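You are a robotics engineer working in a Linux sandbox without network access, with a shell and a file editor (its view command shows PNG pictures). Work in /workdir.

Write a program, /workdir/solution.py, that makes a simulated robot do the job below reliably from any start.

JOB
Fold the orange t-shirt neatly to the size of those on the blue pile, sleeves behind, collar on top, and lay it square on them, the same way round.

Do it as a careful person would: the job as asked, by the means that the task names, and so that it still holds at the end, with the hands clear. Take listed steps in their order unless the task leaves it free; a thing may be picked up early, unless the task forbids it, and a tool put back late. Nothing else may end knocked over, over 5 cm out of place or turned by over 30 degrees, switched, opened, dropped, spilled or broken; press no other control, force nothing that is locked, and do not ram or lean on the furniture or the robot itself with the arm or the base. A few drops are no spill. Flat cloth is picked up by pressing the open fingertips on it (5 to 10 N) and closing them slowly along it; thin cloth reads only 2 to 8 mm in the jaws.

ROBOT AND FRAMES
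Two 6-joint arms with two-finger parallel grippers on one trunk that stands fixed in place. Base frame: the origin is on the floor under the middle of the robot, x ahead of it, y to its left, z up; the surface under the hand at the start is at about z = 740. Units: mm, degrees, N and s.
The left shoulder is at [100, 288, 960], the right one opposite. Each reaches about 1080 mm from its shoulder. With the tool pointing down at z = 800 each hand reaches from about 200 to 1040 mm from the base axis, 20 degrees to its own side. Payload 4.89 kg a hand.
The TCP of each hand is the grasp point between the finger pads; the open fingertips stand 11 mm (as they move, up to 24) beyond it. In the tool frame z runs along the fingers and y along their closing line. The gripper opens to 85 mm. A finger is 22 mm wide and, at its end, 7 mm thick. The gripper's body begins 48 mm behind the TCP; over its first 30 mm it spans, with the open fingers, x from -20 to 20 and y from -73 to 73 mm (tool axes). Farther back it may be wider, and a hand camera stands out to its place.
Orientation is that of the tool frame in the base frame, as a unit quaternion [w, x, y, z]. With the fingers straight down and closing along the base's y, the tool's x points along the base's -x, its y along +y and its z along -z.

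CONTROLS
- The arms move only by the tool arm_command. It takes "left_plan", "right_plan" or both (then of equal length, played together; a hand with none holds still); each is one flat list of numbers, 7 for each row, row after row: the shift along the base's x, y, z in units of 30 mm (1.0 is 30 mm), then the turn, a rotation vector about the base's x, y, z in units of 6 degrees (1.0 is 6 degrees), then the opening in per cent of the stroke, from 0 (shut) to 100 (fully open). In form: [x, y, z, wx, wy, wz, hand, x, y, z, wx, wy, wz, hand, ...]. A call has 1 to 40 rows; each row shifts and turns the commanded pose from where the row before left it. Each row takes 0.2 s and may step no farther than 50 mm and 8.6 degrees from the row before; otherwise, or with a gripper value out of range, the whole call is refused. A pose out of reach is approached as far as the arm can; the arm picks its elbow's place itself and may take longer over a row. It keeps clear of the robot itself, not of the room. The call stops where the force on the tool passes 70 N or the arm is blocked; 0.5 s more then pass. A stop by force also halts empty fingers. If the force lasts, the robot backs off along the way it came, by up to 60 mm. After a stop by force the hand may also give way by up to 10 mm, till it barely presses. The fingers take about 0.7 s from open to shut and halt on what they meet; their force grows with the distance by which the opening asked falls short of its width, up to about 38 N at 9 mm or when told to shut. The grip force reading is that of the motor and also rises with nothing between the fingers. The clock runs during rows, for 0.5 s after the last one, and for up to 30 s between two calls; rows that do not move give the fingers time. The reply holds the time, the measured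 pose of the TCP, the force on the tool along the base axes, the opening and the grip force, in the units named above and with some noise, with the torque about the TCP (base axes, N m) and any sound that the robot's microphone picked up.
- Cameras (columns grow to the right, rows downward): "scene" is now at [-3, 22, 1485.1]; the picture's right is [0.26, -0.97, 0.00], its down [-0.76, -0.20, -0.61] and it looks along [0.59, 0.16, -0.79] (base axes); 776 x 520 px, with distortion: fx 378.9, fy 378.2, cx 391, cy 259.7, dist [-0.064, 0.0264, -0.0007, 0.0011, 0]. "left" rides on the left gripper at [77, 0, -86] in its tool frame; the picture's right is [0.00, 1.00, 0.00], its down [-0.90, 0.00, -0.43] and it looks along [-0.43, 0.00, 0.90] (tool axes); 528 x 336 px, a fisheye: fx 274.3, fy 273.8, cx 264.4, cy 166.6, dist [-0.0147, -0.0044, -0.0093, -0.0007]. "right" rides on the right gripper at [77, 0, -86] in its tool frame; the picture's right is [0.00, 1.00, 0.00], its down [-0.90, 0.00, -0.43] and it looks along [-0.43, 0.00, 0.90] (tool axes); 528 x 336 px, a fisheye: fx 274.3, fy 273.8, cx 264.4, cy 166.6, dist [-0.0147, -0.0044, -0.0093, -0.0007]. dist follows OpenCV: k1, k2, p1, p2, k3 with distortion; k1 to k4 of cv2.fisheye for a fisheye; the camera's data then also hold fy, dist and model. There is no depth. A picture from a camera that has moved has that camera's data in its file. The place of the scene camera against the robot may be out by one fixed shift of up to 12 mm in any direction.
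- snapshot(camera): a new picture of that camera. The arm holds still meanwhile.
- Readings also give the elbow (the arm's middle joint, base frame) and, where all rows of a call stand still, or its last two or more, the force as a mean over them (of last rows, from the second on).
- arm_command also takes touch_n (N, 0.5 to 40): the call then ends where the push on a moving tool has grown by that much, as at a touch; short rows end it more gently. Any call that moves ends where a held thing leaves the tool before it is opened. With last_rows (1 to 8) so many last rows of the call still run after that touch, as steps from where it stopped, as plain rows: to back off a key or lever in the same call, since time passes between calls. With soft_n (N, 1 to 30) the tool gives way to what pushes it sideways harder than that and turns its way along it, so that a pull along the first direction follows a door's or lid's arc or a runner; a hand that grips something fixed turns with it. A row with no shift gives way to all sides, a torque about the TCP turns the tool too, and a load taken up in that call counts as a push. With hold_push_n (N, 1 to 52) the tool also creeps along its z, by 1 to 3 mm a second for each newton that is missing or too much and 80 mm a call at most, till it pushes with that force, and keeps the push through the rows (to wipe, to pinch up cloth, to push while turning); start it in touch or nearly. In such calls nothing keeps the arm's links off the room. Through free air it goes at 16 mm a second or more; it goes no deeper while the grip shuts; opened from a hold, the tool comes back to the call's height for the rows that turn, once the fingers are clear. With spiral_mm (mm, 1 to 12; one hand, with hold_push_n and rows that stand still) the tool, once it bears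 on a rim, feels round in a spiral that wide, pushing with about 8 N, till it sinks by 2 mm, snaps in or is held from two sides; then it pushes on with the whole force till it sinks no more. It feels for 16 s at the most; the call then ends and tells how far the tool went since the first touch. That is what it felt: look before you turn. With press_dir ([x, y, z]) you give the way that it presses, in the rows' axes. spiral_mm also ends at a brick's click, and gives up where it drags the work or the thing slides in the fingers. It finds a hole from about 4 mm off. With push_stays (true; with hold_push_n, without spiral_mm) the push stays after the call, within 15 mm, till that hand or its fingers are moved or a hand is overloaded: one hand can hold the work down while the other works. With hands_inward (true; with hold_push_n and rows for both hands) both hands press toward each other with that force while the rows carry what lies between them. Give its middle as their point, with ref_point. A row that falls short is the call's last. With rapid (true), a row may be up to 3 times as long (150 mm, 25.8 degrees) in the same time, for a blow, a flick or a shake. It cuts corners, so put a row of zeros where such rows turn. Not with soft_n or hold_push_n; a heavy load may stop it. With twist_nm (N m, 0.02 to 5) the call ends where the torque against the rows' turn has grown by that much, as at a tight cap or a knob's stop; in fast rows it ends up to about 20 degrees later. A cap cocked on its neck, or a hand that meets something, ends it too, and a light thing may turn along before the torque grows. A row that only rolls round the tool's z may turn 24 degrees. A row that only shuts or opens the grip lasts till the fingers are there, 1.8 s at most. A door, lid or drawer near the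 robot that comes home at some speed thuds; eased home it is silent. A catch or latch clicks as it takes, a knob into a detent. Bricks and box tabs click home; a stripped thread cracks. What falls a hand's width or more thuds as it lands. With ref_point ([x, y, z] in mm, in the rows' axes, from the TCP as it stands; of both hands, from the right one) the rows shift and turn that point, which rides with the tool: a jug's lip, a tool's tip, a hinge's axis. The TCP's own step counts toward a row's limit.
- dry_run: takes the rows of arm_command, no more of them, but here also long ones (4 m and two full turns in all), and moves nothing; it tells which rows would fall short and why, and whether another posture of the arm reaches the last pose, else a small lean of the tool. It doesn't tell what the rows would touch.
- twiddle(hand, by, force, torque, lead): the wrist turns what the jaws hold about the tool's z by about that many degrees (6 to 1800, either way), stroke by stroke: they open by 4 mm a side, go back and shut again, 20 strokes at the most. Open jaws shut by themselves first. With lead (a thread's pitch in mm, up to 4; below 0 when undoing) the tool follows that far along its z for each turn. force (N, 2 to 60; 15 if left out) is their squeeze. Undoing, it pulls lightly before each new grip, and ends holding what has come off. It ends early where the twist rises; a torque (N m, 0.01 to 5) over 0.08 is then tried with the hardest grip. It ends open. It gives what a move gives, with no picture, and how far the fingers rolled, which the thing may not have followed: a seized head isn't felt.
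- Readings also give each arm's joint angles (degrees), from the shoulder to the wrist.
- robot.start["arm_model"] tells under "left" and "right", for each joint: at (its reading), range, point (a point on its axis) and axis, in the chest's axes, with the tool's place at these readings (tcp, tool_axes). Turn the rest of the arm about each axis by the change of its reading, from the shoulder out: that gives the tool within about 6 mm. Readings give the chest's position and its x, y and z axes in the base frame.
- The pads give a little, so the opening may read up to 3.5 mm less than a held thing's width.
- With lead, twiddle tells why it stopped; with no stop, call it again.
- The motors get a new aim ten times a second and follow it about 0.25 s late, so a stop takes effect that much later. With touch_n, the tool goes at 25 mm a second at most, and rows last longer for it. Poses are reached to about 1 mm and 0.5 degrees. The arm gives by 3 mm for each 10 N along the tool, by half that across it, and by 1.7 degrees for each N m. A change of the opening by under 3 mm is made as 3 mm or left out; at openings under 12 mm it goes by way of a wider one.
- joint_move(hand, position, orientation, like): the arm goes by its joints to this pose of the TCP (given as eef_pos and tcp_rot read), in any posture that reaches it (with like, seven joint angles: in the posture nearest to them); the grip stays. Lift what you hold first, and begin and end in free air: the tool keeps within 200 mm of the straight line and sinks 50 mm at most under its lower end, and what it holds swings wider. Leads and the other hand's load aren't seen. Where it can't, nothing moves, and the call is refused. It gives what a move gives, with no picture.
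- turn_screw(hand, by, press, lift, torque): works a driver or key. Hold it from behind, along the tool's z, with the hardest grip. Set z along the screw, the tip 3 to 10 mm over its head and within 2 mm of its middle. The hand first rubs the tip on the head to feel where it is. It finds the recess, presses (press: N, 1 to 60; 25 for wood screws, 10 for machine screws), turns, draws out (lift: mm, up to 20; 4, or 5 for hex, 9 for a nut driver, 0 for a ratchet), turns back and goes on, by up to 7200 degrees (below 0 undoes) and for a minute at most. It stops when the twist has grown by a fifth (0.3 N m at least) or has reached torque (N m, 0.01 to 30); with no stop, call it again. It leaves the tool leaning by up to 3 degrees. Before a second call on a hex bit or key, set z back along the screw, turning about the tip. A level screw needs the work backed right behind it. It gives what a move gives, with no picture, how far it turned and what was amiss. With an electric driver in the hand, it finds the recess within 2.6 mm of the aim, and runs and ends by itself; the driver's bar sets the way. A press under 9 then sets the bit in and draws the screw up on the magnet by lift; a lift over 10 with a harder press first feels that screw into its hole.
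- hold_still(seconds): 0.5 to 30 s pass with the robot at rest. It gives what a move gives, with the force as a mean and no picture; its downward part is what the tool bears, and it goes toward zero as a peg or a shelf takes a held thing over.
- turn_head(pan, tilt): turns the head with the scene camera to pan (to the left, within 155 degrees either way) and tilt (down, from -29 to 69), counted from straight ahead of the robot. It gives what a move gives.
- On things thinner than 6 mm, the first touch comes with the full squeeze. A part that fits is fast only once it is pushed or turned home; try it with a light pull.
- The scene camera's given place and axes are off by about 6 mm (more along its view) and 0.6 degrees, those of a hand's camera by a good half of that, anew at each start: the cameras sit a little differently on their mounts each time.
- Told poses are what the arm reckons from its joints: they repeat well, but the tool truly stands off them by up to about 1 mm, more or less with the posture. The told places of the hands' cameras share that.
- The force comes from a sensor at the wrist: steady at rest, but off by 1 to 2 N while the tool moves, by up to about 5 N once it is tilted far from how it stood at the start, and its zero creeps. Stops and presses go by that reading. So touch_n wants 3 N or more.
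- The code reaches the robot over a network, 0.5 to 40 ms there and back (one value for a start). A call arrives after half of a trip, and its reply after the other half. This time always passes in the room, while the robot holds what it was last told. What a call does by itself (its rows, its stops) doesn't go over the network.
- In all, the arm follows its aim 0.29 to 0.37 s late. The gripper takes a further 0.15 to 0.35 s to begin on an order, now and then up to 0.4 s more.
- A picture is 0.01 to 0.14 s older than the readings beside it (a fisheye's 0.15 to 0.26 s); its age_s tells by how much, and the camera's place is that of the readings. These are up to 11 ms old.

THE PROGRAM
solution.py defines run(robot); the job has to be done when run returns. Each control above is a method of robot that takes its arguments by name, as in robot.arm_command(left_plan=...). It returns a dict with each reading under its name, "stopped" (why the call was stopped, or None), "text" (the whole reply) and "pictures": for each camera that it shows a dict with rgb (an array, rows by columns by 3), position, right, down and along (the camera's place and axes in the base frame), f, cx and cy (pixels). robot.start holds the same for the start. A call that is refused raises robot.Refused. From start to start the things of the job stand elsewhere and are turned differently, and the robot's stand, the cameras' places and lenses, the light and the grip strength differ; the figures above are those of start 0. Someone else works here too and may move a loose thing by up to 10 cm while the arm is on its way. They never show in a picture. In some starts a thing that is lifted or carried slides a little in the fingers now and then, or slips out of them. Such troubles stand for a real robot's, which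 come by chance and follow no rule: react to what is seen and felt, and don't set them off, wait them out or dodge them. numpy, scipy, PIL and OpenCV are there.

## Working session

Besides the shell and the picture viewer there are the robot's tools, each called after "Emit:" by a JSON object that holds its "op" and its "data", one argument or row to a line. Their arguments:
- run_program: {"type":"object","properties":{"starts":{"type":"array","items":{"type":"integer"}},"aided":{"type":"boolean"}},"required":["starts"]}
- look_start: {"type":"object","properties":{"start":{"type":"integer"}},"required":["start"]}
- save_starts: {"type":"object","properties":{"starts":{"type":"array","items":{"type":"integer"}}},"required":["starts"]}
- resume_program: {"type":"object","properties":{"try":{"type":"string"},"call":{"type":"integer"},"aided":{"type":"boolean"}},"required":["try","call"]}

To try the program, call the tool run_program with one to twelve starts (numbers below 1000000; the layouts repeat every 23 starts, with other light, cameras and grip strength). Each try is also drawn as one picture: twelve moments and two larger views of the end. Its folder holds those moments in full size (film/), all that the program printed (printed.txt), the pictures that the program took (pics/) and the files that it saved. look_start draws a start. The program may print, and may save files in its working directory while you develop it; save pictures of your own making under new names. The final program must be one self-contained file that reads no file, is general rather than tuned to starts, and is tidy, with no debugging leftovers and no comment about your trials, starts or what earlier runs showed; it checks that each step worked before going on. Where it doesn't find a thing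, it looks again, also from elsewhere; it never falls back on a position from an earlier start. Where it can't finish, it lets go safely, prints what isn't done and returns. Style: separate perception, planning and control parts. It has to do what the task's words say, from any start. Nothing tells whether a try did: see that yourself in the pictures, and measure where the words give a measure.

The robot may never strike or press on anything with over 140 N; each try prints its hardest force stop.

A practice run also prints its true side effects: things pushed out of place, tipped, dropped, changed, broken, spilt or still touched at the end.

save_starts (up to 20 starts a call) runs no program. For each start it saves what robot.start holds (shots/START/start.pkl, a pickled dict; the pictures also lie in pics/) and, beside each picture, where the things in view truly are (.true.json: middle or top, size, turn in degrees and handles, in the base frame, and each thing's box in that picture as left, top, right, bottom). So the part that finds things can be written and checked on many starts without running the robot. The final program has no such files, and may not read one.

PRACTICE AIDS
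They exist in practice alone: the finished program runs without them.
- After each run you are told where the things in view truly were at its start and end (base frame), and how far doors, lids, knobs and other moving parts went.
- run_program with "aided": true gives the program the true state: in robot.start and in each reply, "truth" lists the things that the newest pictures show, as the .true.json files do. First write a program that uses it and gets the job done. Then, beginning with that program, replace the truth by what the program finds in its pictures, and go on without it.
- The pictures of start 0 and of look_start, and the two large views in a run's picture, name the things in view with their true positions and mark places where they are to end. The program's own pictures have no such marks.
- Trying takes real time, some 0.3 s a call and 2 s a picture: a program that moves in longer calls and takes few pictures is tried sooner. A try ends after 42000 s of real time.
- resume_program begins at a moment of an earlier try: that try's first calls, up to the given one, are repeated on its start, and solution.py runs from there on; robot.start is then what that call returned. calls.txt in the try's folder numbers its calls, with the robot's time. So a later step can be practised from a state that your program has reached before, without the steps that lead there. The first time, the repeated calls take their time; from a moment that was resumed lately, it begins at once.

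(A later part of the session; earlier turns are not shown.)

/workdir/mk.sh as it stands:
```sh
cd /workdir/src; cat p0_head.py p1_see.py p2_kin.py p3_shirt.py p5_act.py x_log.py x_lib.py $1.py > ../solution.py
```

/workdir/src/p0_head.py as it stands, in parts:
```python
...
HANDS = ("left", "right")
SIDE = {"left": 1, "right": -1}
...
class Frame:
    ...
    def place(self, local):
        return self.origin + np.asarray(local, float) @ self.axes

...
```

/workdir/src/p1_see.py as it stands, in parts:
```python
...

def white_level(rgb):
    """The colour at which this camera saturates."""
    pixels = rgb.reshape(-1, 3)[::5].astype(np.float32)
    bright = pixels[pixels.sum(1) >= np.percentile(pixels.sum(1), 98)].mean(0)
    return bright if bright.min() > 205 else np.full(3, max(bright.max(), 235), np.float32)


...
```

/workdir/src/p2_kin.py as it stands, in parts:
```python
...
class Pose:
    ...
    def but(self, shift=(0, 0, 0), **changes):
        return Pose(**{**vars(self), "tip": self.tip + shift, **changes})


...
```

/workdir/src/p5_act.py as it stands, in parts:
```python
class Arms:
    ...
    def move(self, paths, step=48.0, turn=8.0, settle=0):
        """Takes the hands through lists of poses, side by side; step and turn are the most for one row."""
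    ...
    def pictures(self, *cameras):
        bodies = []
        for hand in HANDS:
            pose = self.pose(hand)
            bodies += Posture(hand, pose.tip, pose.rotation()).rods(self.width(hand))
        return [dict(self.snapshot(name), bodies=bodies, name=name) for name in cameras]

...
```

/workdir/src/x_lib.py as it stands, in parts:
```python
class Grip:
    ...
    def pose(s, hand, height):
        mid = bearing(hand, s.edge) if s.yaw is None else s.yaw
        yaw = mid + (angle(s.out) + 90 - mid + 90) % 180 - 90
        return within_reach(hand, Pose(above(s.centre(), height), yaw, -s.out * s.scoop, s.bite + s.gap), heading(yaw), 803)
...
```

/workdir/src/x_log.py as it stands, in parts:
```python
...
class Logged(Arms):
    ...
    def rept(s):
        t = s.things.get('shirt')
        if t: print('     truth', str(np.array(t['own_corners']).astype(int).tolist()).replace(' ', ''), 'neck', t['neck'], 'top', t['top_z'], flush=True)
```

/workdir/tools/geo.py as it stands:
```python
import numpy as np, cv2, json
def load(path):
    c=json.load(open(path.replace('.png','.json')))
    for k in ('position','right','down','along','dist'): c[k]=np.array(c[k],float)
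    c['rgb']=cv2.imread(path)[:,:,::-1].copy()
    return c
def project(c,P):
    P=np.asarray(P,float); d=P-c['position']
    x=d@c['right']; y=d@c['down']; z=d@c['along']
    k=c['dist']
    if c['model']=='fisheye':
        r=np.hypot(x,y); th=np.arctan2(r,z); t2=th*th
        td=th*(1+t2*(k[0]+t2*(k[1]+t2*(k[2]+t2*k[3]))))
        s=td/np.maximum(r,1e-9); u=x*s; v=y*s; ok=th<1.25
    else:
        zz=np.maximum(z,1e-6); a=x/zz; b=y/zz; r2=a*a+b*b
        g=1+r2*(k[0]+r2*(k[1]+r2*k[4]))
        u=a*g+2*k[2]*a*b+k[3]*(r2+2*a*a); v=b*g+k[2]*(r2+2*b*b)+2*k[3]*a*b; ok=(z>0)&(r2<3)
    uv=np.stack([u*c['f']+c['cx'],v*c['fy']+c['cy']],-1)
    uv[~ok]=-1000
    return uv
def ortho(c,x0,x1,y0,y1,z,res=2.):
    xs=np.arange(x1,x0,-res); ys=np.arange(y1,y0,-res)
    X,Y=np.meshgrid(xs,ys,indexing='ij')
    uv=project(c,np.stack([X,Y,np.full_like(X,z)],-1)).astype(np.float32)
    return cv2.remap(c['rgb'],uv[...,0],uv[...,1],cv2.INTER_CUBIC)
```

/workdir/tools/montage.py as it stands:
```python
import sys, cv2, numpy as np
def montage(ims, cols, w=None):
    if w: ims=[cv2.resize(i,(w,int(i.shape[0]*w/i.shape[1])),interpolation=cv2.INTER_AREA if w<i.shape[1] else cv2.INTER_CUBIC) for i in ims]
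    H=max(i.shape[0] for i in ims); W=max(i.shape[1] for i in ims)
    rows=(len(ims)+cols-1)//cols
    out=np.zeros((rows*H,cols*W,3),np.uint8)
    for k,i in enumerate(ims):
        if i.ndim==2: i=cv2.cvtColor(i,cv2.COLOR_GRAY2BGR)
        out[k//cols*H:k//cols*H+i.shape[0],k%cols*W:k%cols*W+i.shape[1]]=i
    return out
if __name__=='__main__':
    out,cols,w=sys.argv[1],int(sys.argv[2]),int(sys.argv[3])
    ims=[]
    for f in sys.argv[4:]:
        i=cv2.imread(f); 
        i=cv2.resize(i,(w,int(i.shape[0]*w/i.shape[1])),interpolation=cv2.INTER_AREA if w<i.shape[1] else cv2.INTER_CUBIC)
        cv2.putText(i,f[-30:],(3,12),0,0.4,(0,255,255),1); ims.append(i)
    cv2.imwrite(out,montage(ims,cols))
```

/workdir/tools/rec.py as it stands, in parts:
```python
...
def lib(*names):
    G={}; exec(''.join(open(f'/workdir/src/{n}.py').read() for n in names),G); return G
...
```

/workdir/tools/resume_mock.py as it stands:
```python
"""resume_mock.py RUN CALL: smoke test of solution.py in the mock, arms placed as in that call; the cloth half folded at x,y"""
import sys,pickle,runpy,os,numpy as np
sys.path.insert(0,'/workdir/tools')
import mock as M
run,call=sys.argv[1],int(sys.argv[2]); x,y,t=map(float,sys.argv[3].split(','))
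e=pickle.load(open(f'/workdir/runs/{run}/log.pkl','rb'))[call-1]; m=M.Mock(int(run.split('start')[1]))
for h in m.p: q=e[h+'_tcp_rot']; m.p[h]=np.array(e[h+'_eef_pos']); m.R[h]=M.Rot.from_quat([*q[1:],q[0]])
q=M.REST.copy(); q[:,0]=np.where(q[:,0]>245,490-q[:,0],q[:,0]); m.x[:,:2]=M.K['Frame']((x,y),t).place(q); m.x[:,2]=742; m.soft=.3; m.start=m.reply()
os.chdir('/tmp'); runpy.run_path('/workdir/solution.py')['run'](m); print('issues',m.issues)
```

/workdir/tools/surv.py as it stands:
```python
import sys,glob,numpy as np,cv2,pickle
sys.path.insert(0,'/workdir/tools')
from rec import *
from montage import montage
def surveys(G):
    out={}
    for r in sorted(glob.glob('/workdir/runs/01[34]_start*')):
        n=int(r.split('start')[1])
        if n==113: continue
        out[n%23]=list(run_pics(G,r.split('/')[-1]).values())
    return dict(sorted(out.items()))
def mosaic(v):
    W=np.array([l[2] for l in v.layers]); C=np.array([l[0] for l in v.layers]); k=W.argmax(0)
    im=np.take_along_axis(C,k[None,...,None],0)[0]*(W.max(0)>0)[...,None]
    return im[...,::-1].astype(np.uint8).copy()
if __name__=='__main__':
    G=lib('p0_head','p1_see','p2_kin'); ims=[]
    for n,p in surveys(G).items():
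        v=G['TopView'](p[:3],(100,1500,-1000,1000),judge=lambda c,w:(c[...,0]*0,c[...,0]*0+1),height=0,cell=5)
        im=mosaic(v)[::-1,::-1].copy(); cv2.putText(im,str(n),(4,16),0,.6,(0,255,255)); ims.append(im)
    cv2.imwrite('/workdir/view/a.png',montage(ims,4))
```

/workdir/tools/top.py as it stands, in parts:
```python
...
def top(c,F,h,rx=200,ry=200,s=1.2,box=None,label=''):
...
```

View /workdir/view/a.png

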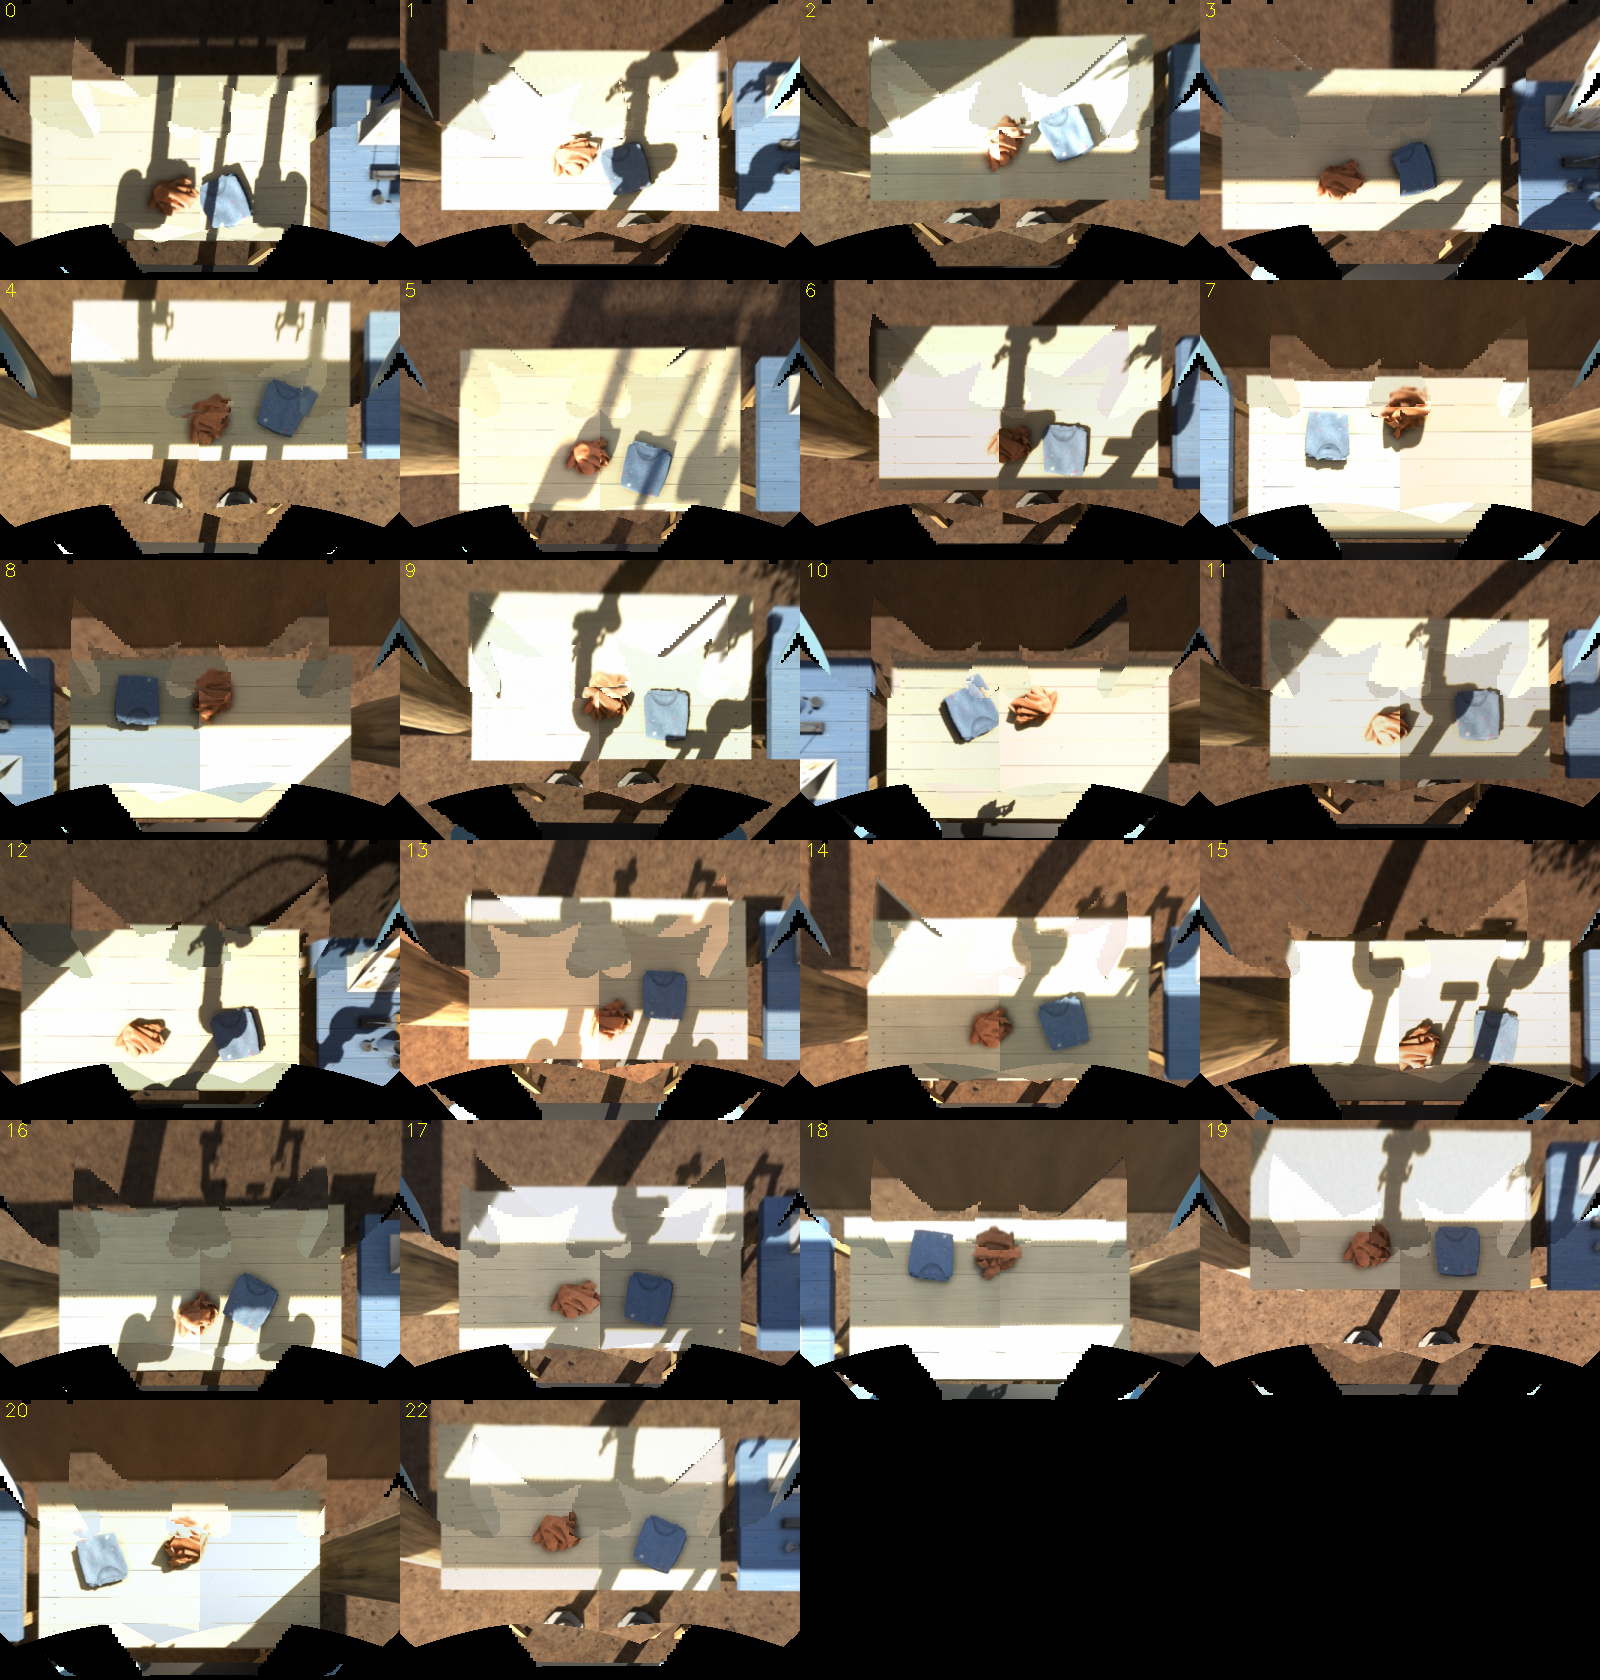

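```bash
cd /workdir; cat > /tmp/st.py <<'E'
import sys; sys.path.insert(0,'/workdir/tools')
from surv import *
G=lib('p0_head','p1_see','p2_kin')
def st(c):
    c=c[(c.max(1)<235)&(c.min(1)>8)]
    if len(c)<30: return '      -        '
    a=np.log(c[:,0]/c[:,1]); b=np.log(c[:,2]/c[:,1]); return '%5.2f %5.2f %3d'%(np.median(a),np.median(b),np.median(c[:,1]))
for n,p in surveys(G).items():
    T=p[2]['truth']; T=T['things'] if isinstance(T,dict) else T
    sh=[t for t in T if 'orange' in t['name']][0]['centre']; pl=[t for t in T if 'folded' in t['name']][0]['centre']
    v=G['TopView'](p[:3],(100,1500,-1000,1000),judge=lambda c,w:(c[...,0]*0,c[...,0]*0+1),height=10,cell=5)
    d1=np.linalg.norm(v.xy-sh[:2],axis=-1); d2=np.linalg.norm(v.xy-pl[:2],axis=-1)
    tab=(np.abs(v.xy[...,0]-sh[0])<110)&(np.abs(v.xy[...,1])<500)&(d1>190)&(d2>220)
    s=''
    for k in (0 if pl[1]>0 else 1,2):
        c,_,w=v.layers[k]; ok=w>0
        gr=(v.xy[...,0]>1430 if pl[1]<0 else (v.xy[...,0]>1060)&(v.xy[...,0]<1150)) if k==2 else (v.xy[...,1]*np.sign(pl[1])<-5000)
        s+=' || t '+st(c[ok&tab])+' s '+st(c[ok&(d1<60)])+' p '+st(c[ok&(d2<70)])+(' g '+st(c[ok&gr]) if k==2 else '')+' w'+str(G['white_level'](p[k]['rgb']).round().astype(int).tolist()).replace(' ','')
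    print('%2d'%n+s)
E
python /tmp/st.py
```

```text
Traceback (most recent call last):
  File "/tmp/st.py", line 10, in <module>
    sh=[t for t in T if 'orange' in t['name']][0]['centre']; pl=[t for t in T if 'folded' in t['name']][0]['centre']
                                                                ~~~~~~~~~~~~~~~~~~~~~~~~~~~~~~~~~~~~~~~^^^
IndexError: list index out of range
```

```bash
cd /workdir; cat >> tools/surv.py <<'E'
def truth(p):
    sh=pl=None
    for c in p:
        T=c['truth']; T=T['things'] if isinstance(T,dict) else T
        for t in T or []:
            if 'orange' in t['name']: sh=t
            elif t['centre'][2]>765: pl=t
    return sh,pl
E
python - <<'E'
s=open('/tmp/st.py').read()
i=s.index("    T=p[2]"); j=s.index("    v=G[")
open('/tmp/st.py','w').write(s[:i]+"    sh,pl=[t['centre'] for t in truth(p)]\n"+s[j:])
E
python /tmp/st.py
```

```text
 0 || t  0.07 -0.19  92 s  0.55 -0.53  60 p -0.14  0.10 193 w[255,255,255] || t  0.05 -0.18  72 s  0.52 -0.47 104 p -0.17  0.11 151 g  0.26 -0.26  17 w[243,245,248]
 1 || t  0.12 -0.29 107 s  0.53 -0.57 101 p -0.13  0.19  64 w[255,255,255] || t  0.13 -0.27  95 s  0.47 -0.50 125 p -0.10  0.20  56 g  0.29 -0.33  87 w[254,254,250]
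 2 || t  0.07 -0.21 127 s  0.49 -0.47  87 p -0.15  0.09 205 w[255,255,255] || t  0.00 -0.08 228 s  0.37 -0.43 142 p -0.12  0.06 178 g  0.26 -0.34  80 w[230,230,215]
 3 || t  0.07 -0.15  98 s  0.50 -0.43  57 p -0.22  0.30  60 w[255,255,243] || t  0.09 -0.16  95 s  0.55 -0.45  60 p -0.17  0.29  60 g  0.28 -0.28  85 w[255,255,255]
 4 || t  0.05 -0.22 115 s  0.46 -0.43  70 p -0.24  0.23  77 w[255,255,255] || t  0.09 -0.27 109 s  0.51 -0.52  64 p -0.16  0.16  75 g  0.27 -0.39 114 w[255,255,253]
 5 || t  0.05 -0.17 138 s  0.46 -0.40  81 p -0.18  0.14 137 w[255,253,229] || t  0.08 -0.18 144 s  0.52 -0.39  81 p -0.14  0.12 166 g  0.25 -0.24  59 w[255,255,255]
 6 || t -0.01 -0.11 227 s  0.53 -0.53  46 p -0.10  0.07 184 w[245,246,231] || t       -         s  0.55 -0.49  46 p -0.12  0.10 197 g  0.28 -0.30  83 w[254,255,253]
 7 || t  0.02 -0.05 222 s  0.54 -0.55  61 p -0.13  0.09 202 w[255,255,255] || t  0.02 -0.13 229 s  0.55 -0.61  48 p -0.11  0.09 167 g  0.35 -0.52  45 w[238,236,224]
 8 || t  0.04 -0.19  89 s  0.46 -0.43  51 p -0.24  0.26  56 w[211,226,228] || t  0.11 -0.24  94 s  0.56 -0.58  44 p -0.12  0.19  61 g  0.38 -0.50  45 w[255,255,255]
 9 || t       -         s  0.53 -0.57  65 p -0.14  0.07 196 w[251,255,246] || t       -         s  0.53 -0.60  57 p -0.13  0.07 212 g  0.25 -0.33  99 w[255,255,255]
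10 || t  0.02 -0.13 220 s  0.44 -0.47 119 p -0.15  0.12 177 w[254,254,244] || t  0.04 -0.16 223 s  0.55 -0.64  56 p -0.13  0.11 179 g  0.38 -0.53  35 w[253,254,250]
11 || t  0.02 -0.07 199 s  0.45 -0.47 121 p -0.08  0.08 158 w[235,235,235] || t  0.11 -0.19  95 s  0.54 -0.50 116 p -0.08  0.09 192 g  0.30 -0.30  85 w[254,255,253]
12 || t  0.07 -0.20 181 s  0.61 -0.68  68 p -0.10  0.20  57 w[255,255,246] || t -0.03 -0.19 212 s  0.42 -0.49 124 p -0.17  0.12 134 g  0.24 -0.31  62 w[218,227,211]
13 || t  0.13 -0.23 124 s  0.54 -0.44  74 p -0.16  0.24  74 w[255,250,244] || t  0.10 -0.21 131 s  0.53 -0.44  80 p -0.18  0.24  84 g  0.27 -0.31 107 w[255,255,255]
14 || t  0.05 -0.21 121 s  0.46 -0.41  73 p -0.23  0.23  80 w[255,255,255] || t  0.12 -0.23 137 s  0.55 -0.44  78 p -0.14  0.19  90 g  0.33 -0.34 111 w[255,255,255]
15 || t  0.01 -0.03 224 s  0.43 -0.45 137 p -0.09  0.16  57 w[251,248,240] || t  0.18 -0.28  90 s  0.50 -0.49 130 p -0.07  0.18  57 g  0.33 -0.32  88 w[255,255,255]
16 || t  0.07 -0.21 115 s  0.48 -0.43  69 p -0.23  0.25  76 w[255,255,254] || t  0.07 -0.21 106 s  0.53 -0.48  82 p -0.19  0.20  81 g  0.26 -0.31  85 w[246,247,233]
17 || t  0.05 -0.13 109 s  0.48 -0.33  63 p -0.25  0.33  68 w[231,232,234] || t  0.05 -0.11 117 s  0.49 -0.33  66 p -0.23  0.33  75 g  0.25 -0.24  97 w[237,238,246]
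18 || t  0.04 -0.15 155 s  0.44 -0.33  79 p -0.23  0.28 103 w[255,255,255] || t -0.00 -0.13 131 s  0.39 -0.34  55 p -0.27  0.30  87 g  0.22 -0.33  61 w[255,255,255]
19 || t  0.11 -0.17 121 s  0.51 -0.37  73 p -0.16  0.27  77 w[255,255,255] || t  0.09 -0.17  91 s  0.50 -0.40  53 p -0.15  0.26  61 g  0.27 -0.31  98 w[240,242,242]
20 || t  0.01 -0.06 225 s  0.54 -0.62  74 p -0.12  0.07 200 w[253,255,255] || t       -         s  0.56 -0.73  59 p -0.08  0.05 209 g  0.37 -0.49  51 w[255,255,255]
22 || t  0.04 -0.14 140 s  0.46 -0.34  80 p -0.24  0.30  91 w[255,255,255] || t  0.05 -0.17 129 s  0.49 -0.42  68 p -0.21  0.25  83 g  0.24 -0.30 104 w[255,255,255]
```

```bash
cd /workdir; cat > /tmp/pl.py <<'E'
import sys; sys.path.insert(0,'/workdir/tools')
from surv import *
import top as TP
G=lib('p0_head','p1_see','p2_kin'); ims=[]; acc=[]
for n,p in surveys(G).items():
    sh,pl=truth(p); c=p[3] if pl['centre'][1]>0 else p[4]; F=G['Frame'](pl['centre'],pl['yaw']-90)
    ims.append(TP.top(c,F,38,150,140,0.9,box=[(244,215)],label=str(n)))
    a,b=np.meshgrid(np.arange(-150,150,1.),np.arange(-140,140,1.),indexing='ij'); px,_=G['project'](c,np.dstack([F.place(np.stack([a,b],-1)),np.full(a.shape,778.)]))
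    g=np.log(cv2.remap(c['rgb'].astype(np.float32),px,None,cv2.INTER_LINEAR).mean(-1)+5); acc.append(cv2.GaussianBlur(g,(0,0),1.2)-cv2.GaussianBlur(g,(0,0),6))
m=np.clip(128+900*np.median(acc,0),0,255).astype(np.uint8); m=cv2.cvtColor(m,cv2.COLOR_GRAY2BGR); cv2.imwrite('/workdir/view/b.png',cv2.resize(m,None,fx=2,fy=2))
ims.append(cv2.resize(m,ims[0].shape[1::-1]))
cv2.imwrite('/workdir/view/a.png',montage(ims,6))
M=np.median(acc,0)
for u in (0,15,30,40,48): print(u,[ (int(np.argmin(M[40:110,140+s*u]))+40-150) for s in (1,-1)], M[40:110,140+u].min().round(3))
for w in (-105,-95,-85,-75): print(w, int(np.argmin(M[150+w,160:215]))+20, -(int(np.argmin(M[150+w,65:120][::-1]))+21))
E
python /tmp/pl.py
```

```text
0 [-43, -43] -0.046
15 [-42, -45] -0.063
30 [-54, -46] -0.075
40 [-68, -60] -0.076
48 [-77, -63] -0.071
-105 63 -61
-95 33 -75
-85 48 -64
-75 45 -58
```

View /workdir/view/a.png

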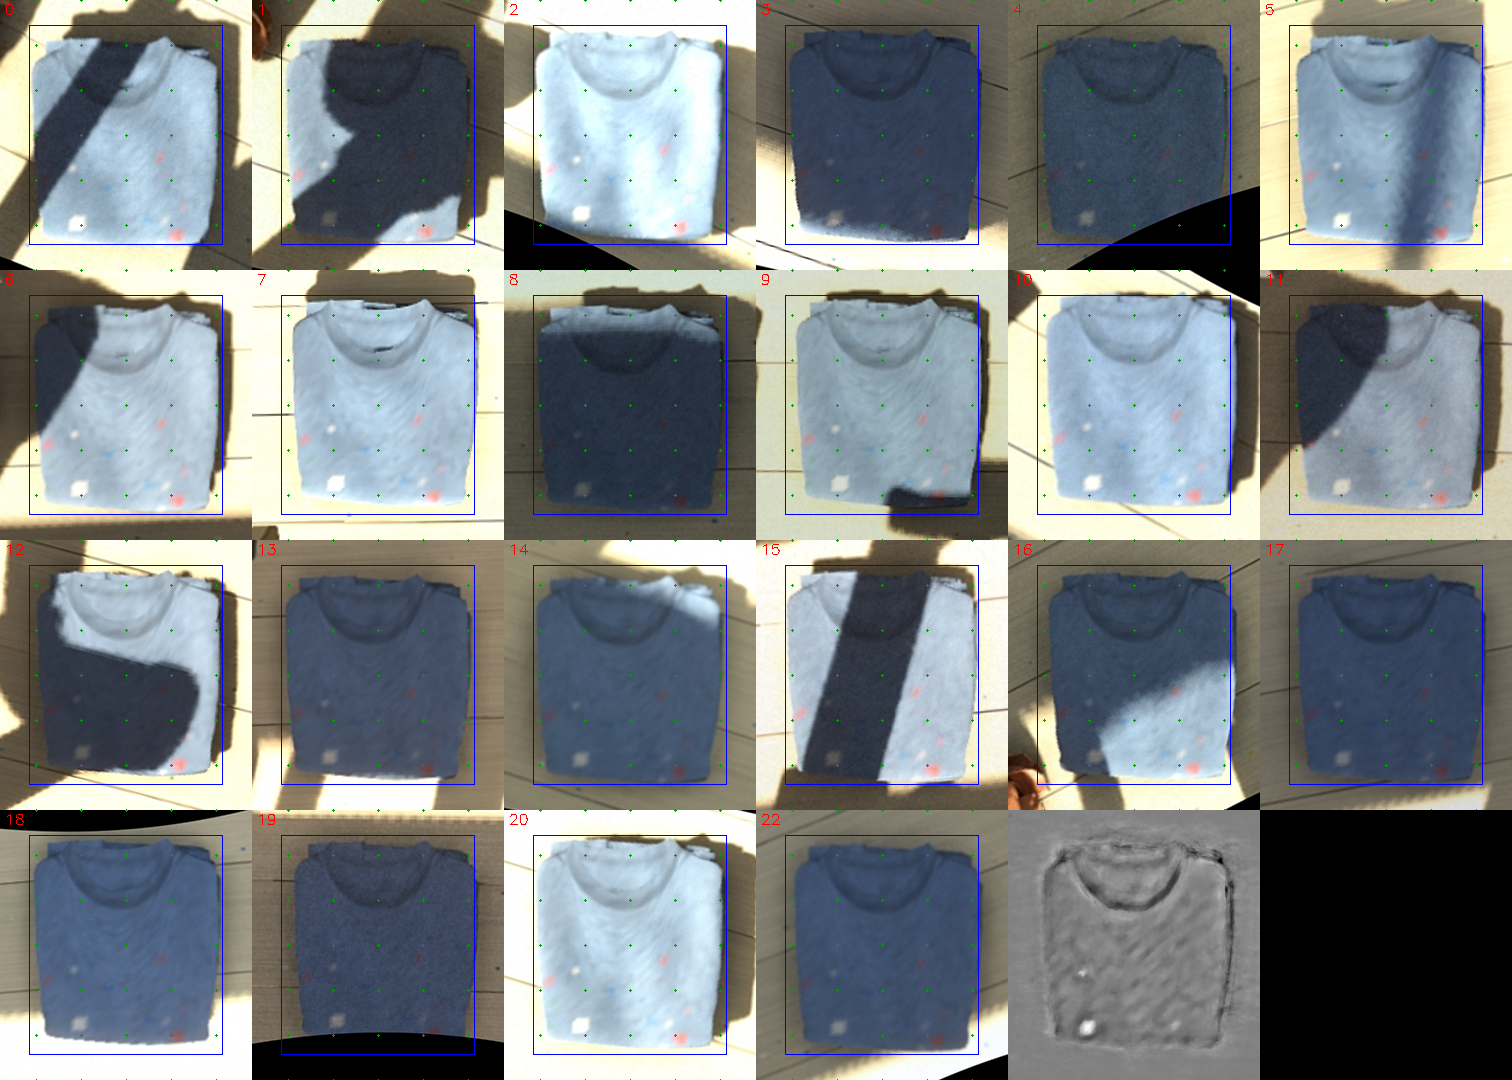

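```bash
cd /workdir; for r in 006_start5 006_start13; do echo $r; grep -v -e refine -e 'press {' runs/$r/printed.txt | cut -c1-150 | sed -n 9,40p; done; echo; grep -v -e refine -e 'press {' runs/007_start13/printed.txt | cut -c1-150 | sed -n 8,36p
```

```text
006_start5
#10 pinch t14.2 W168  | [578,151,744] F[-2.0,0.4,8.7] w5.9 | [500,-519,1081] F[-0.6,0.0,-0.6] w85.1
#12 job t17.0 W235  | [589,1,1337] F[0.1,0.1,-0.3] w5.3 | [500,-519,1081] F[0.0,0.6,0.0] w85.1
#13 job t23.3 W366  | [590,530,760] F[-0.2,-1.2,0.5] w5.3 | [625,60,1069] F[0.0,-0.4,-0.3] w85.1
     truth [[617,321,742],[553,71,751],[611,134,741],[599,523,763]] neck [645.0, 295.0, 742.0] top 792.0
#15 pinch t25.2 W405  | [590,530,760] F[-0.1,-1.2,0.4] w5.3 | [567,94,826] F[0.0,0.6,0.3] w40.5
     tip [567.  94.] [-12.   3.]
#17 pinch t26.6 W435  | [590,530,760] F[0.2,-1.3,0.6] w5.3 | [555,97,742] F[0.0,-0.3,0.7] w40.5
#18 pinch t29.3 W498  | [590,530,760] F[-0.1,-0.9,0.4] w5.3 | [555,97,743] F[-1.5,0.8,6.1] w4.4
#20 hang t31.4 W550  | [370,434,1110] F[0.6,-0.1,-0.8] w5.3 | [370,5,1107] F[0.0,0.5,-0.6] w4.0
#21 hang t32.4 W570  | [370,448,1110] F[-0.2,-1.4,-0.9] w5.3 | [370,-8,1110] F[-0.2,1.0,-0.6] w4.0
   held 455 T 1.2
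     truth [[333,231,909],[364,-32,1108],[381,146,768],[380,441,1113]] neck [379.0, 405.0, 879.0] top 1137.0
#23 lay t36.0 W655  | [739,447,755] F[-0.7,-0.4,0.0] w5.3 | [739,-8,754] F[0.0,1.0,-0.4] w4.0
#24 release t38.1 W705  | [739,447,755] F[-0.3,0.2,0.5] w5.3 | [748,-17,864] F[0.0,0.1,-0.4] w24.0
#25 look t40.0 W751  | [739,447,755] F[-0.5,-0.2,0.3] w5.3 | [595,180,1140] F[-0.6,0.6,-1.0] w85.1
     truth [[538,233,757],[741,-20,749],[418,155,747],[748,440,758]] neck [539.0, 412.0, 742.0] top 782.0
diag [521.84781797 409.80092612] -43.696878161510675 0.5854983329772949
#28 pinch t42.1 W805  | [739,447,755] F[-0.6,-0.3,0.1] w5.3 | [437,158,825] F[0.3,0.1,0.1] w31.7
#30 pinch t43.5 W840  | [739,447,755] F[-0.4,0.0,0.2] w5.3 | [425,156,743] F[-0.2,-0.3,1.0] w31.7
#31 pinch t45.2 W883  | [739,447,755] F[-0.7,0.2,-0.3] w5.3 | [425,157,743] F[0.4,-0.4,5.1] w2.4
#33 hang t47.8 W952  | [370,430,1149] F[0.0,-0.5,-0.7] w4.8 | [369,-10,1148] F[-0.2,1.3,-0.9] w2.4
#34 hang t48.7 W974  | [370,443,1150] F[-0.4,-2.5,-0.8] w4.8 | [370,-22,1150] F[0.2,2.4,-0.9] w2.4
   held 465 T 2.4
     truth [[421,251,974],[409,148,822],[373,-26,1153],[381,445,1153]] neck [354.0, 233.0, 1043.0] top 1178.0
#36 lay t52.5 W1068  | [781,442,754] F[-0.5,-2.1,0.4] w4.8 | [780,-23,755] F[-0.2,1.7,-0.5] w2.4
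#37 release t54.8 W1115  | [788,452,865] F[0.4,-0.1,-0.5] w24.0 | [788,-31,864] F[-0.3,0.0,-0.4] w24.4
#38 look t57.2 W1128  | [595,345,1120] F[-0.1,0.4,-0.9] w84.7 | [595,75,1120] F[-0.2,-0.3,-0.6] w85.1
     truth [[659,246,742],[494,182,746],[771,-5,745],[809,462,746]] neck [677.0, 249.0, 765.0] top 785.0
skirt [965.31320774 312.02927959] 184.48073490062237 0.15655475854873657
#42 pinch t59.4 W1136  | [493,428,825] F[-0.3,-0.6,0.1] w31.7 | [518,124,825] F[-0.1,0.5,0.3] w30.4
#45 pinch t60.8 W1141  | [493,429,742] F[-0.1,0.1,0.9] w31.7 | [517,124,742] F[0.4,0.1,0.2] w30.4
#46 pinch t62.5 W1145  | [494,429,741] F[-0.1,0.4,3.9] w0.0 | [517,124,741] F[-0.2,0.3,1.1] w0.0
006_start13
#10 pinch t9.7 W94  | [519,21,745] F[-0.1,-1.6,10.1] w6.1 | [499,-520,1080] F[0.2,-0.3,0.2] w85.3
#12 job t12.4 W160  | [640,-99,1336] F[0.9,-0.2,-0.8] w6.1 | [499,-520,1080] F[0.1,-0.2,0.3] w85.3
#13 job t18.2 W283  | [641,429,760] F[-0.2,-1.5,0.0] w6.1 | [675,-40,1070] F[-0.7,-0.2,0.6] w85.3
     truth [[636,222,741],[596,-31,749],[623,15,742],[650,420,750]] neck [674.0, 236.0, 747.0] top 781.0
#15 pinch t20.0 W329  | [641,429,760] F[0.0,-0.8,0.4] w6.1 | [609,-16,826] F[-0.1,0.1,0.4] w40.3
     tip [609. -16.] [-6.  9.]
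#17 pinch t21.3 W363  | [641,429,760] F[0.6,-0.9,0.1] w6.1 | [604,-7,742] F[-0.1,-0.1,2.1] w40.3
#18 pinch t23.2 W409  | [641,429,761] F[0.6,-1.0,0.1] w6.1 | [604,-6,743] F[-1.2,0.1,6.4] w4.0
#20 hang t25.3 W456  | [419,335,1110] F[-0.4,-0.5,-0.8] w6.1 | [420,-95,1107] F[0.1,0.5,-0.1] w3.6
#21 hang t26.1 W475  | [420,347,1110] F[-0.1,-1.0,-0.2] w6.1 | [420,-108,1110] F[0.4,1.5,0.1] w3.6
   held 455 T 1.2
     truth [[396,139,908],[412,-132,1106],[426,34,780],[428,339,1100]] neck [437.0, 300.0, 874.0] top 1131.0
#23 lay t29.6 W553  | [789,348,755] F[-0.5,-1.2,1.7] w6.1 | [789,-107,753] F[-0.4,0.8,0.3] w3.6
#24 release t31.7 W604  | [789,348,755] F[-0.4,-0.3,1.4] w6.1 | [798,-116,864] F[0.0,0.2,-0.1] w23.8
#25 look t33.4 W646  | [790,348,755] F[-0.6,-0.4,1.1] w6.1 | [644,80,1140] F[0.2,-0.1,-0.6] w85.0
     truth [[596,152,751],[790,-121,746],[482,48,742],[796,338,748]] neck [586.0, 311.0, 742.0] top 776.0
diag [570.88375078 302.7833655 ] -43.34384952065687 0.762800931930542
#28 pinch t35.2 W693  | [789,348,755] F[-0.5,-0.5,1.8] w6.1 | [488,50,825] F[0.4,0.1,0.4] w31.3
#30 pinch t36.5 W726  | [789,348,755] F[-0.9,-0.7,1.4] w6.1 | [495,52,743] F[-0.1,0.1,2.8] w31.3
#31 pinch t38.0 W765  | [789,348,755] F[-0.8,-0.9,1.5] w6.1 | [496,52,743] F[1.1,0.0,5.6] w2.9
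#33 hang t40.5 W831  | [420,329,1150] F[0.2,-1.9,-0.9] w5.8 | [419,-110,1148] F[0.2,1.7,-0.6] w2.9
   held 440 T 1.8
     truth [[457,301,926],[426,42,809],[422,-116,1152],[429,329,1140]] neck [408.0, 132.0, 1023.0] top 1173.0
#35 lay t44.3 W927  | [830,330,755] F[-0.8,-2.1,0.9] w5.8 | [830,-110,754] F[-0.8,1.2,-0.1] w2.9
#36 release t46.3 W968  | [838,340,865] F[-0.3,-0.6,-0.3] w23.8 | [839,-119,865] F[0.0,0.2,-0.3] w23.8
#37 look t48.6 W981  | [645,245,1119] F[-0.9,-0.4,0.0] w85.0 | [645,-25,1120] F[-0.1,-0.2,0.2] w85.3
     truth [[674,370,742],[520,67,744],[828,-110,754],[838,335,764]] neck [717.0, 142.0, 758.0] top 784.0
skirt [964.97846149 -88.30132587] 157.80689061368028 0.26905742287635803
#41 pinch t50.5 W988  | [606,233,825] F[-0.4,-0.9,-0.2] w31.3 | [483,-66,825] F[0.5,0.2,0.1] w31.7
#44 pinch t51.9 W1000  | [608,232,743] F[-1.0,-0.5,4.8] w31.3 | [484,-66,742] F[0.2,0.2,0.3] w31.7
#45 pinch t53.7 W1033  | [608,232,744] F[0.4,-0.6,5.4] w3.6 | [484,-66,741] F[-0.3,0.0,2.4] w0.0
#48 hang t56.4 W1080  | [400,252,1247] F[0.1,-0.7,-0.7] w3.6 | [400,-53,1249] F[0.3,-0.3,-0.8] w0.0

#9 pinch t7.0 W29  | [519,21,743] F[-0.4,-0.6,4.5] w40.3 | [500,-520,1080] F[0.4,0.0,0.1] w85.3
#10 pinch t9.3 W82  | [520,21,745] F[-0.6,-0.5,10.3] w6.1 | [500,-520,1080] F[0.1,-0.2,0.1] w85.3
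#12 job t12.2 W155  | [639,-99,1336] F[0.8,-0.1,-0.8] w5.8 | [500,-520,1080] F[0.4,0.2,0.3] w85.3
#13 job t18.1 W298  | [641,429,761] F[-0.3,-1.0,0.0] w5.8 | [674,-40,1070] F[-0.3,-0.5,0.6] w85.3
     truth [[694,240,741],[576,32,741],[647,28,742],[639,417,748]] neck [691.0, 183.0, 742.0] top 794.0
#15 pinch t20.3 W360  | [641,429,761] F[-0.1,-0.7,0.2] w5.8 | [596,20,825] F[0.1,-0.1,0.8] w40.3
     tip [595.  21.] [-11.  14.]
#17 pinch t21.6 W399  | [641,429,761] F[0.0,-0.7,0.1] w5.8 | [585,36,744] F[-1.0,-1.4,7.4] w40.7
#18 pinch t27.3 W570  | [641,429,761] F[-0.2,-1.1,0.2] w5.8 | [585,36,746] F[-1.4,2.3,9.5] w6.1
#20 hang t29.7 W636  | [860,335,1110] F[0.3,-2.0,-0.5] w5.8 | [859,-97,1106] F[0.4,1.8,-1.0] w5.0
   held 430 T 1.9
     truth [[826,136,896],[866,-103,1095],[848,-20,816],[857,324,1097]] neck [850.0, 251.0, 876.0] top 1130.0
#22 lay t33.2 W728  | [490,335,754] F[0.2,-1.7,0.2] w5.8 | [491,-94,754] F[1.1,0.8,1.3] w4.7
#23 release t35.3 W784  | [490,335,754] F[0.1,-1.0,0.3] w5.8 | [482,-103,864] F[-0.3,0.1,-0.6] w24.1
#24 look t37.2 W835  | [490,335,754] F[0.4,-1.2,0.5] w5.8 | [715,60,1140] F[0.4,-0.2,-0.7] w85.3
     truth [[677,125,742],[498,-87,750],[783,-15,746],[494,325,743]] neck [723.0, 256.0, 742.0] top 775.0
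diag [727.3906218  253.05425015] -143.72438908863137 0.7211898565292358
c2 [789.32029479 -24.00299232] [783. -15.]
#27 pinch t39.2 W887  | [490,335,754] F[0.0,-1.1,-0.1] w5.8 | [779,-9,824] F[0.0,0.1,0.7] w31.3
#29 pinch t40.5 W921  | [490,335,754] F[-0.1,-1.2,0.1] w5.8 | [779,-7,742] F[0.5,0.1,1.1] w31.3
#30 pinch t42.0 W961  | [490,335,754] F[0.3,-1.3,0.2] w5.8 | [779,-7,743] F[-0.9,0.0,5.2] w2.5
#32 hang t44.5 W1018  | [420,330,1150] F[-0.3,-1.4,-0.5] w5.8 | [420,-110,1148] F[0.6,0.3,-0.3] w2.5
#33 hang t45.4 W1034  | [420,342,1150] F[0.1,-1.0,-0.6] w5.8 | [420,-123,1150] F[-0.3,1.0,-0.6] w2.5
#34 hang t46.3 W1053  | [421,355,1150] F[-0.2,-2.9,-0.5] w5.8 | [420,-135,1150] F[0.0,2.3,-0.4] w2.5
   held 490 T 2.6
     truth [[424,331,861],[420,32,822],[420,-141,1152],[420,344,1138]] neck [439.0, 114.0, 1032.0] top 1171.0
#36 lay t50.0 W1139  | [829,355,754] F[-0.9,-2.8,-0.1] w5.8 | [830,-135,755] F[-0.4,1.8,0.1] w2.5
#37 release t52.0 W1166  | [838,364,865] F[-0.3,-0.2,-0.6] w23.8 | [839,-144,865] F[-0.1,-0.3,-0.4] w24.5
#38 look t54.1 W1170  | [645,246,1119] F[-1.1,-0.5,-0.1] w85.3 | [645,-25,1120] F[-0.9,0.0,0.3] w85.3
```

```bash
cd /workdir; cat > src/r6.py <<'E'
def shake(A, v, n=5):
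    P = {h: A.pose(h) for h in HANDS}; v = np.array(v, float)
    A.move({h: [P[h].but(v * (-1) ** k) for k in range(n)] + [P[h]] for h in HANDS}, 149, 22, settle=2)
    A.pictures('scene'); A.rept()
def run(robot):
    A = Logged(robot); A.rept()
    A.move({h: A.pose(h).but((60, -8 * SIDE[h], 30)) for h in HANDS})
    shake(A, (60, 0, 0)); shake(A, (0, 0, 70))
    P = {h: A.pose(h) for h in HANDS}
    A.move({h: [P[h].but((140, 0, 30)), P[h].but((270, 0, 60)), P[h].but((140, 0, 30)), P[h]] for h in HANDS}, 149, 22, settle=3)
    A.pictures('scene'); A.rept()
E
sh mk.sh r6; python tools/resume_mock.py 006_start5 34 365,155,2 2>&1 | cut -c1-200 | tail -8
```

```text
#2 shake t3.0 W0  | [430,435,1180] F[0.0,0.0,0.0] w85.0 | [430,-14,1180] F[0.0,0.0,0.0] w85.0
     truth [[391,-14,742],[379,326,742],[470,419,742],[488,-101,742]] neck [377.0, 155.0, 742.0] top 742.0
#4 shake t5.1 W0  | [430,435,1180] F[0.0,0.0,0.0] w85.0 | [430,-14,1180] F[0.0,0.0,0.0] w85.0
     truth [[391,-14,742],[379,326,742],[470,419,742],[488,-101,742]] neck [377.0, 155.0, 742.0] top 742.0
   !!! 6 reach right 845 at [ 700.  -14. 1240.]
#6 run t7.0 W0  | [430,435,1180] F[0.0,0.0,0.0] w85.0 | [430,-14,1180] F[0.0,0.0,0.0] w85.0
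     truth [[391,-14,742],[379,326,742],[470,419,742],[488,-101,742]] neck [377.0, 155.0, 742.0] top 742.0
issues [(6, 'reach right 845 at [ 700.  -14. 1240.]')]
```

Emit:
{"op": "resume_program", "data": {
  "try": "006_start5",
  "call": 35,
  "aided": true
}}

```text
start 5: the program ran to its end; ended at 57 s after 7 calls; force stops 0; side effects: pupil tee is still touched; picture: runs/015_start5/film.png
truly, at the start (base frame, mm): orange t-shirt middle [620.0, 49.0, 770.0], its own corners (two of the hem, then the upper outer ends) [[550.0, 91.0, 742.0], [601.0, 25.0, 745.0], [584.0, -30.0, 741.0], [591.0, 150.0, 741.0]], the middle of its top edge [708.0, -2.0, 749.0], 18% lying open; folded t-shirt middle [562.0, -233.0, 771.0], turned -105.0 degrees; folded t-shirt middle [558.0, -244.0, 750.0], turned -107.0 degrees
truly, at the end (base frame, mm): orange t-shirt middle [704.0, 259.0, 1142.0], its own corners (two of the hem, then the upper outer ends) [[739.0, 312.0, 1003.0], [699.0, 151.0, 895.0], [670.0, -19.0, 1235.0], [711.0, 437.0, 1243.0]], the middle of its top edge [674.0, 237.0, 1117.0], 15% lying open
     truth [[421,251,974],[409,148,822],[373,-26,1153],[381,445,1153]] neck [354.0, 233.0, 1043.0] top 1178.0
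#1 run t49.9 W484  | [430,435,1180] F[-0.2,-0.9,-0.2] w4.8 | [430,-15,1180] F[-0.4,0.7,-0.3] w2.4
#2 shake t52.3 W506  | [429,435,1181] F[0.0,-1.3,-0.8] w4.8 | [430,-15,1180] F[0.3,0.8,-0.1] w2.4
     truth [[472,297,959],[419,158,843],[433,-19,1183],[440,437,1183]] neck [414.0, 235.0, 1060.0] top 1208.0
#4 shake t54.7 W530  | [430,436,1181] F[0.2,-0.3,-0.3] w4.8 | [431,-14,1181] F[-0.1,0.9,-0.1] w2.4
     truth [[480,308,946],[450,147,839],[433,-19,1184],[441,437,1184]] neck [418.0, 234.0, 1060.0] top 1208.0
#6 run t56.6 W549  | [699,435,1240] F[-0.2,-1.0,-0.8] w4.8 | [667,-15,1232] F[-0.2,1.3,-0.2] w2.4
     truth [[739,311,1003],[694,151,895],[670,-19,1235],[710,437,1243]] neck [675.0, 236.0, 1117.0] top 1267.0
```

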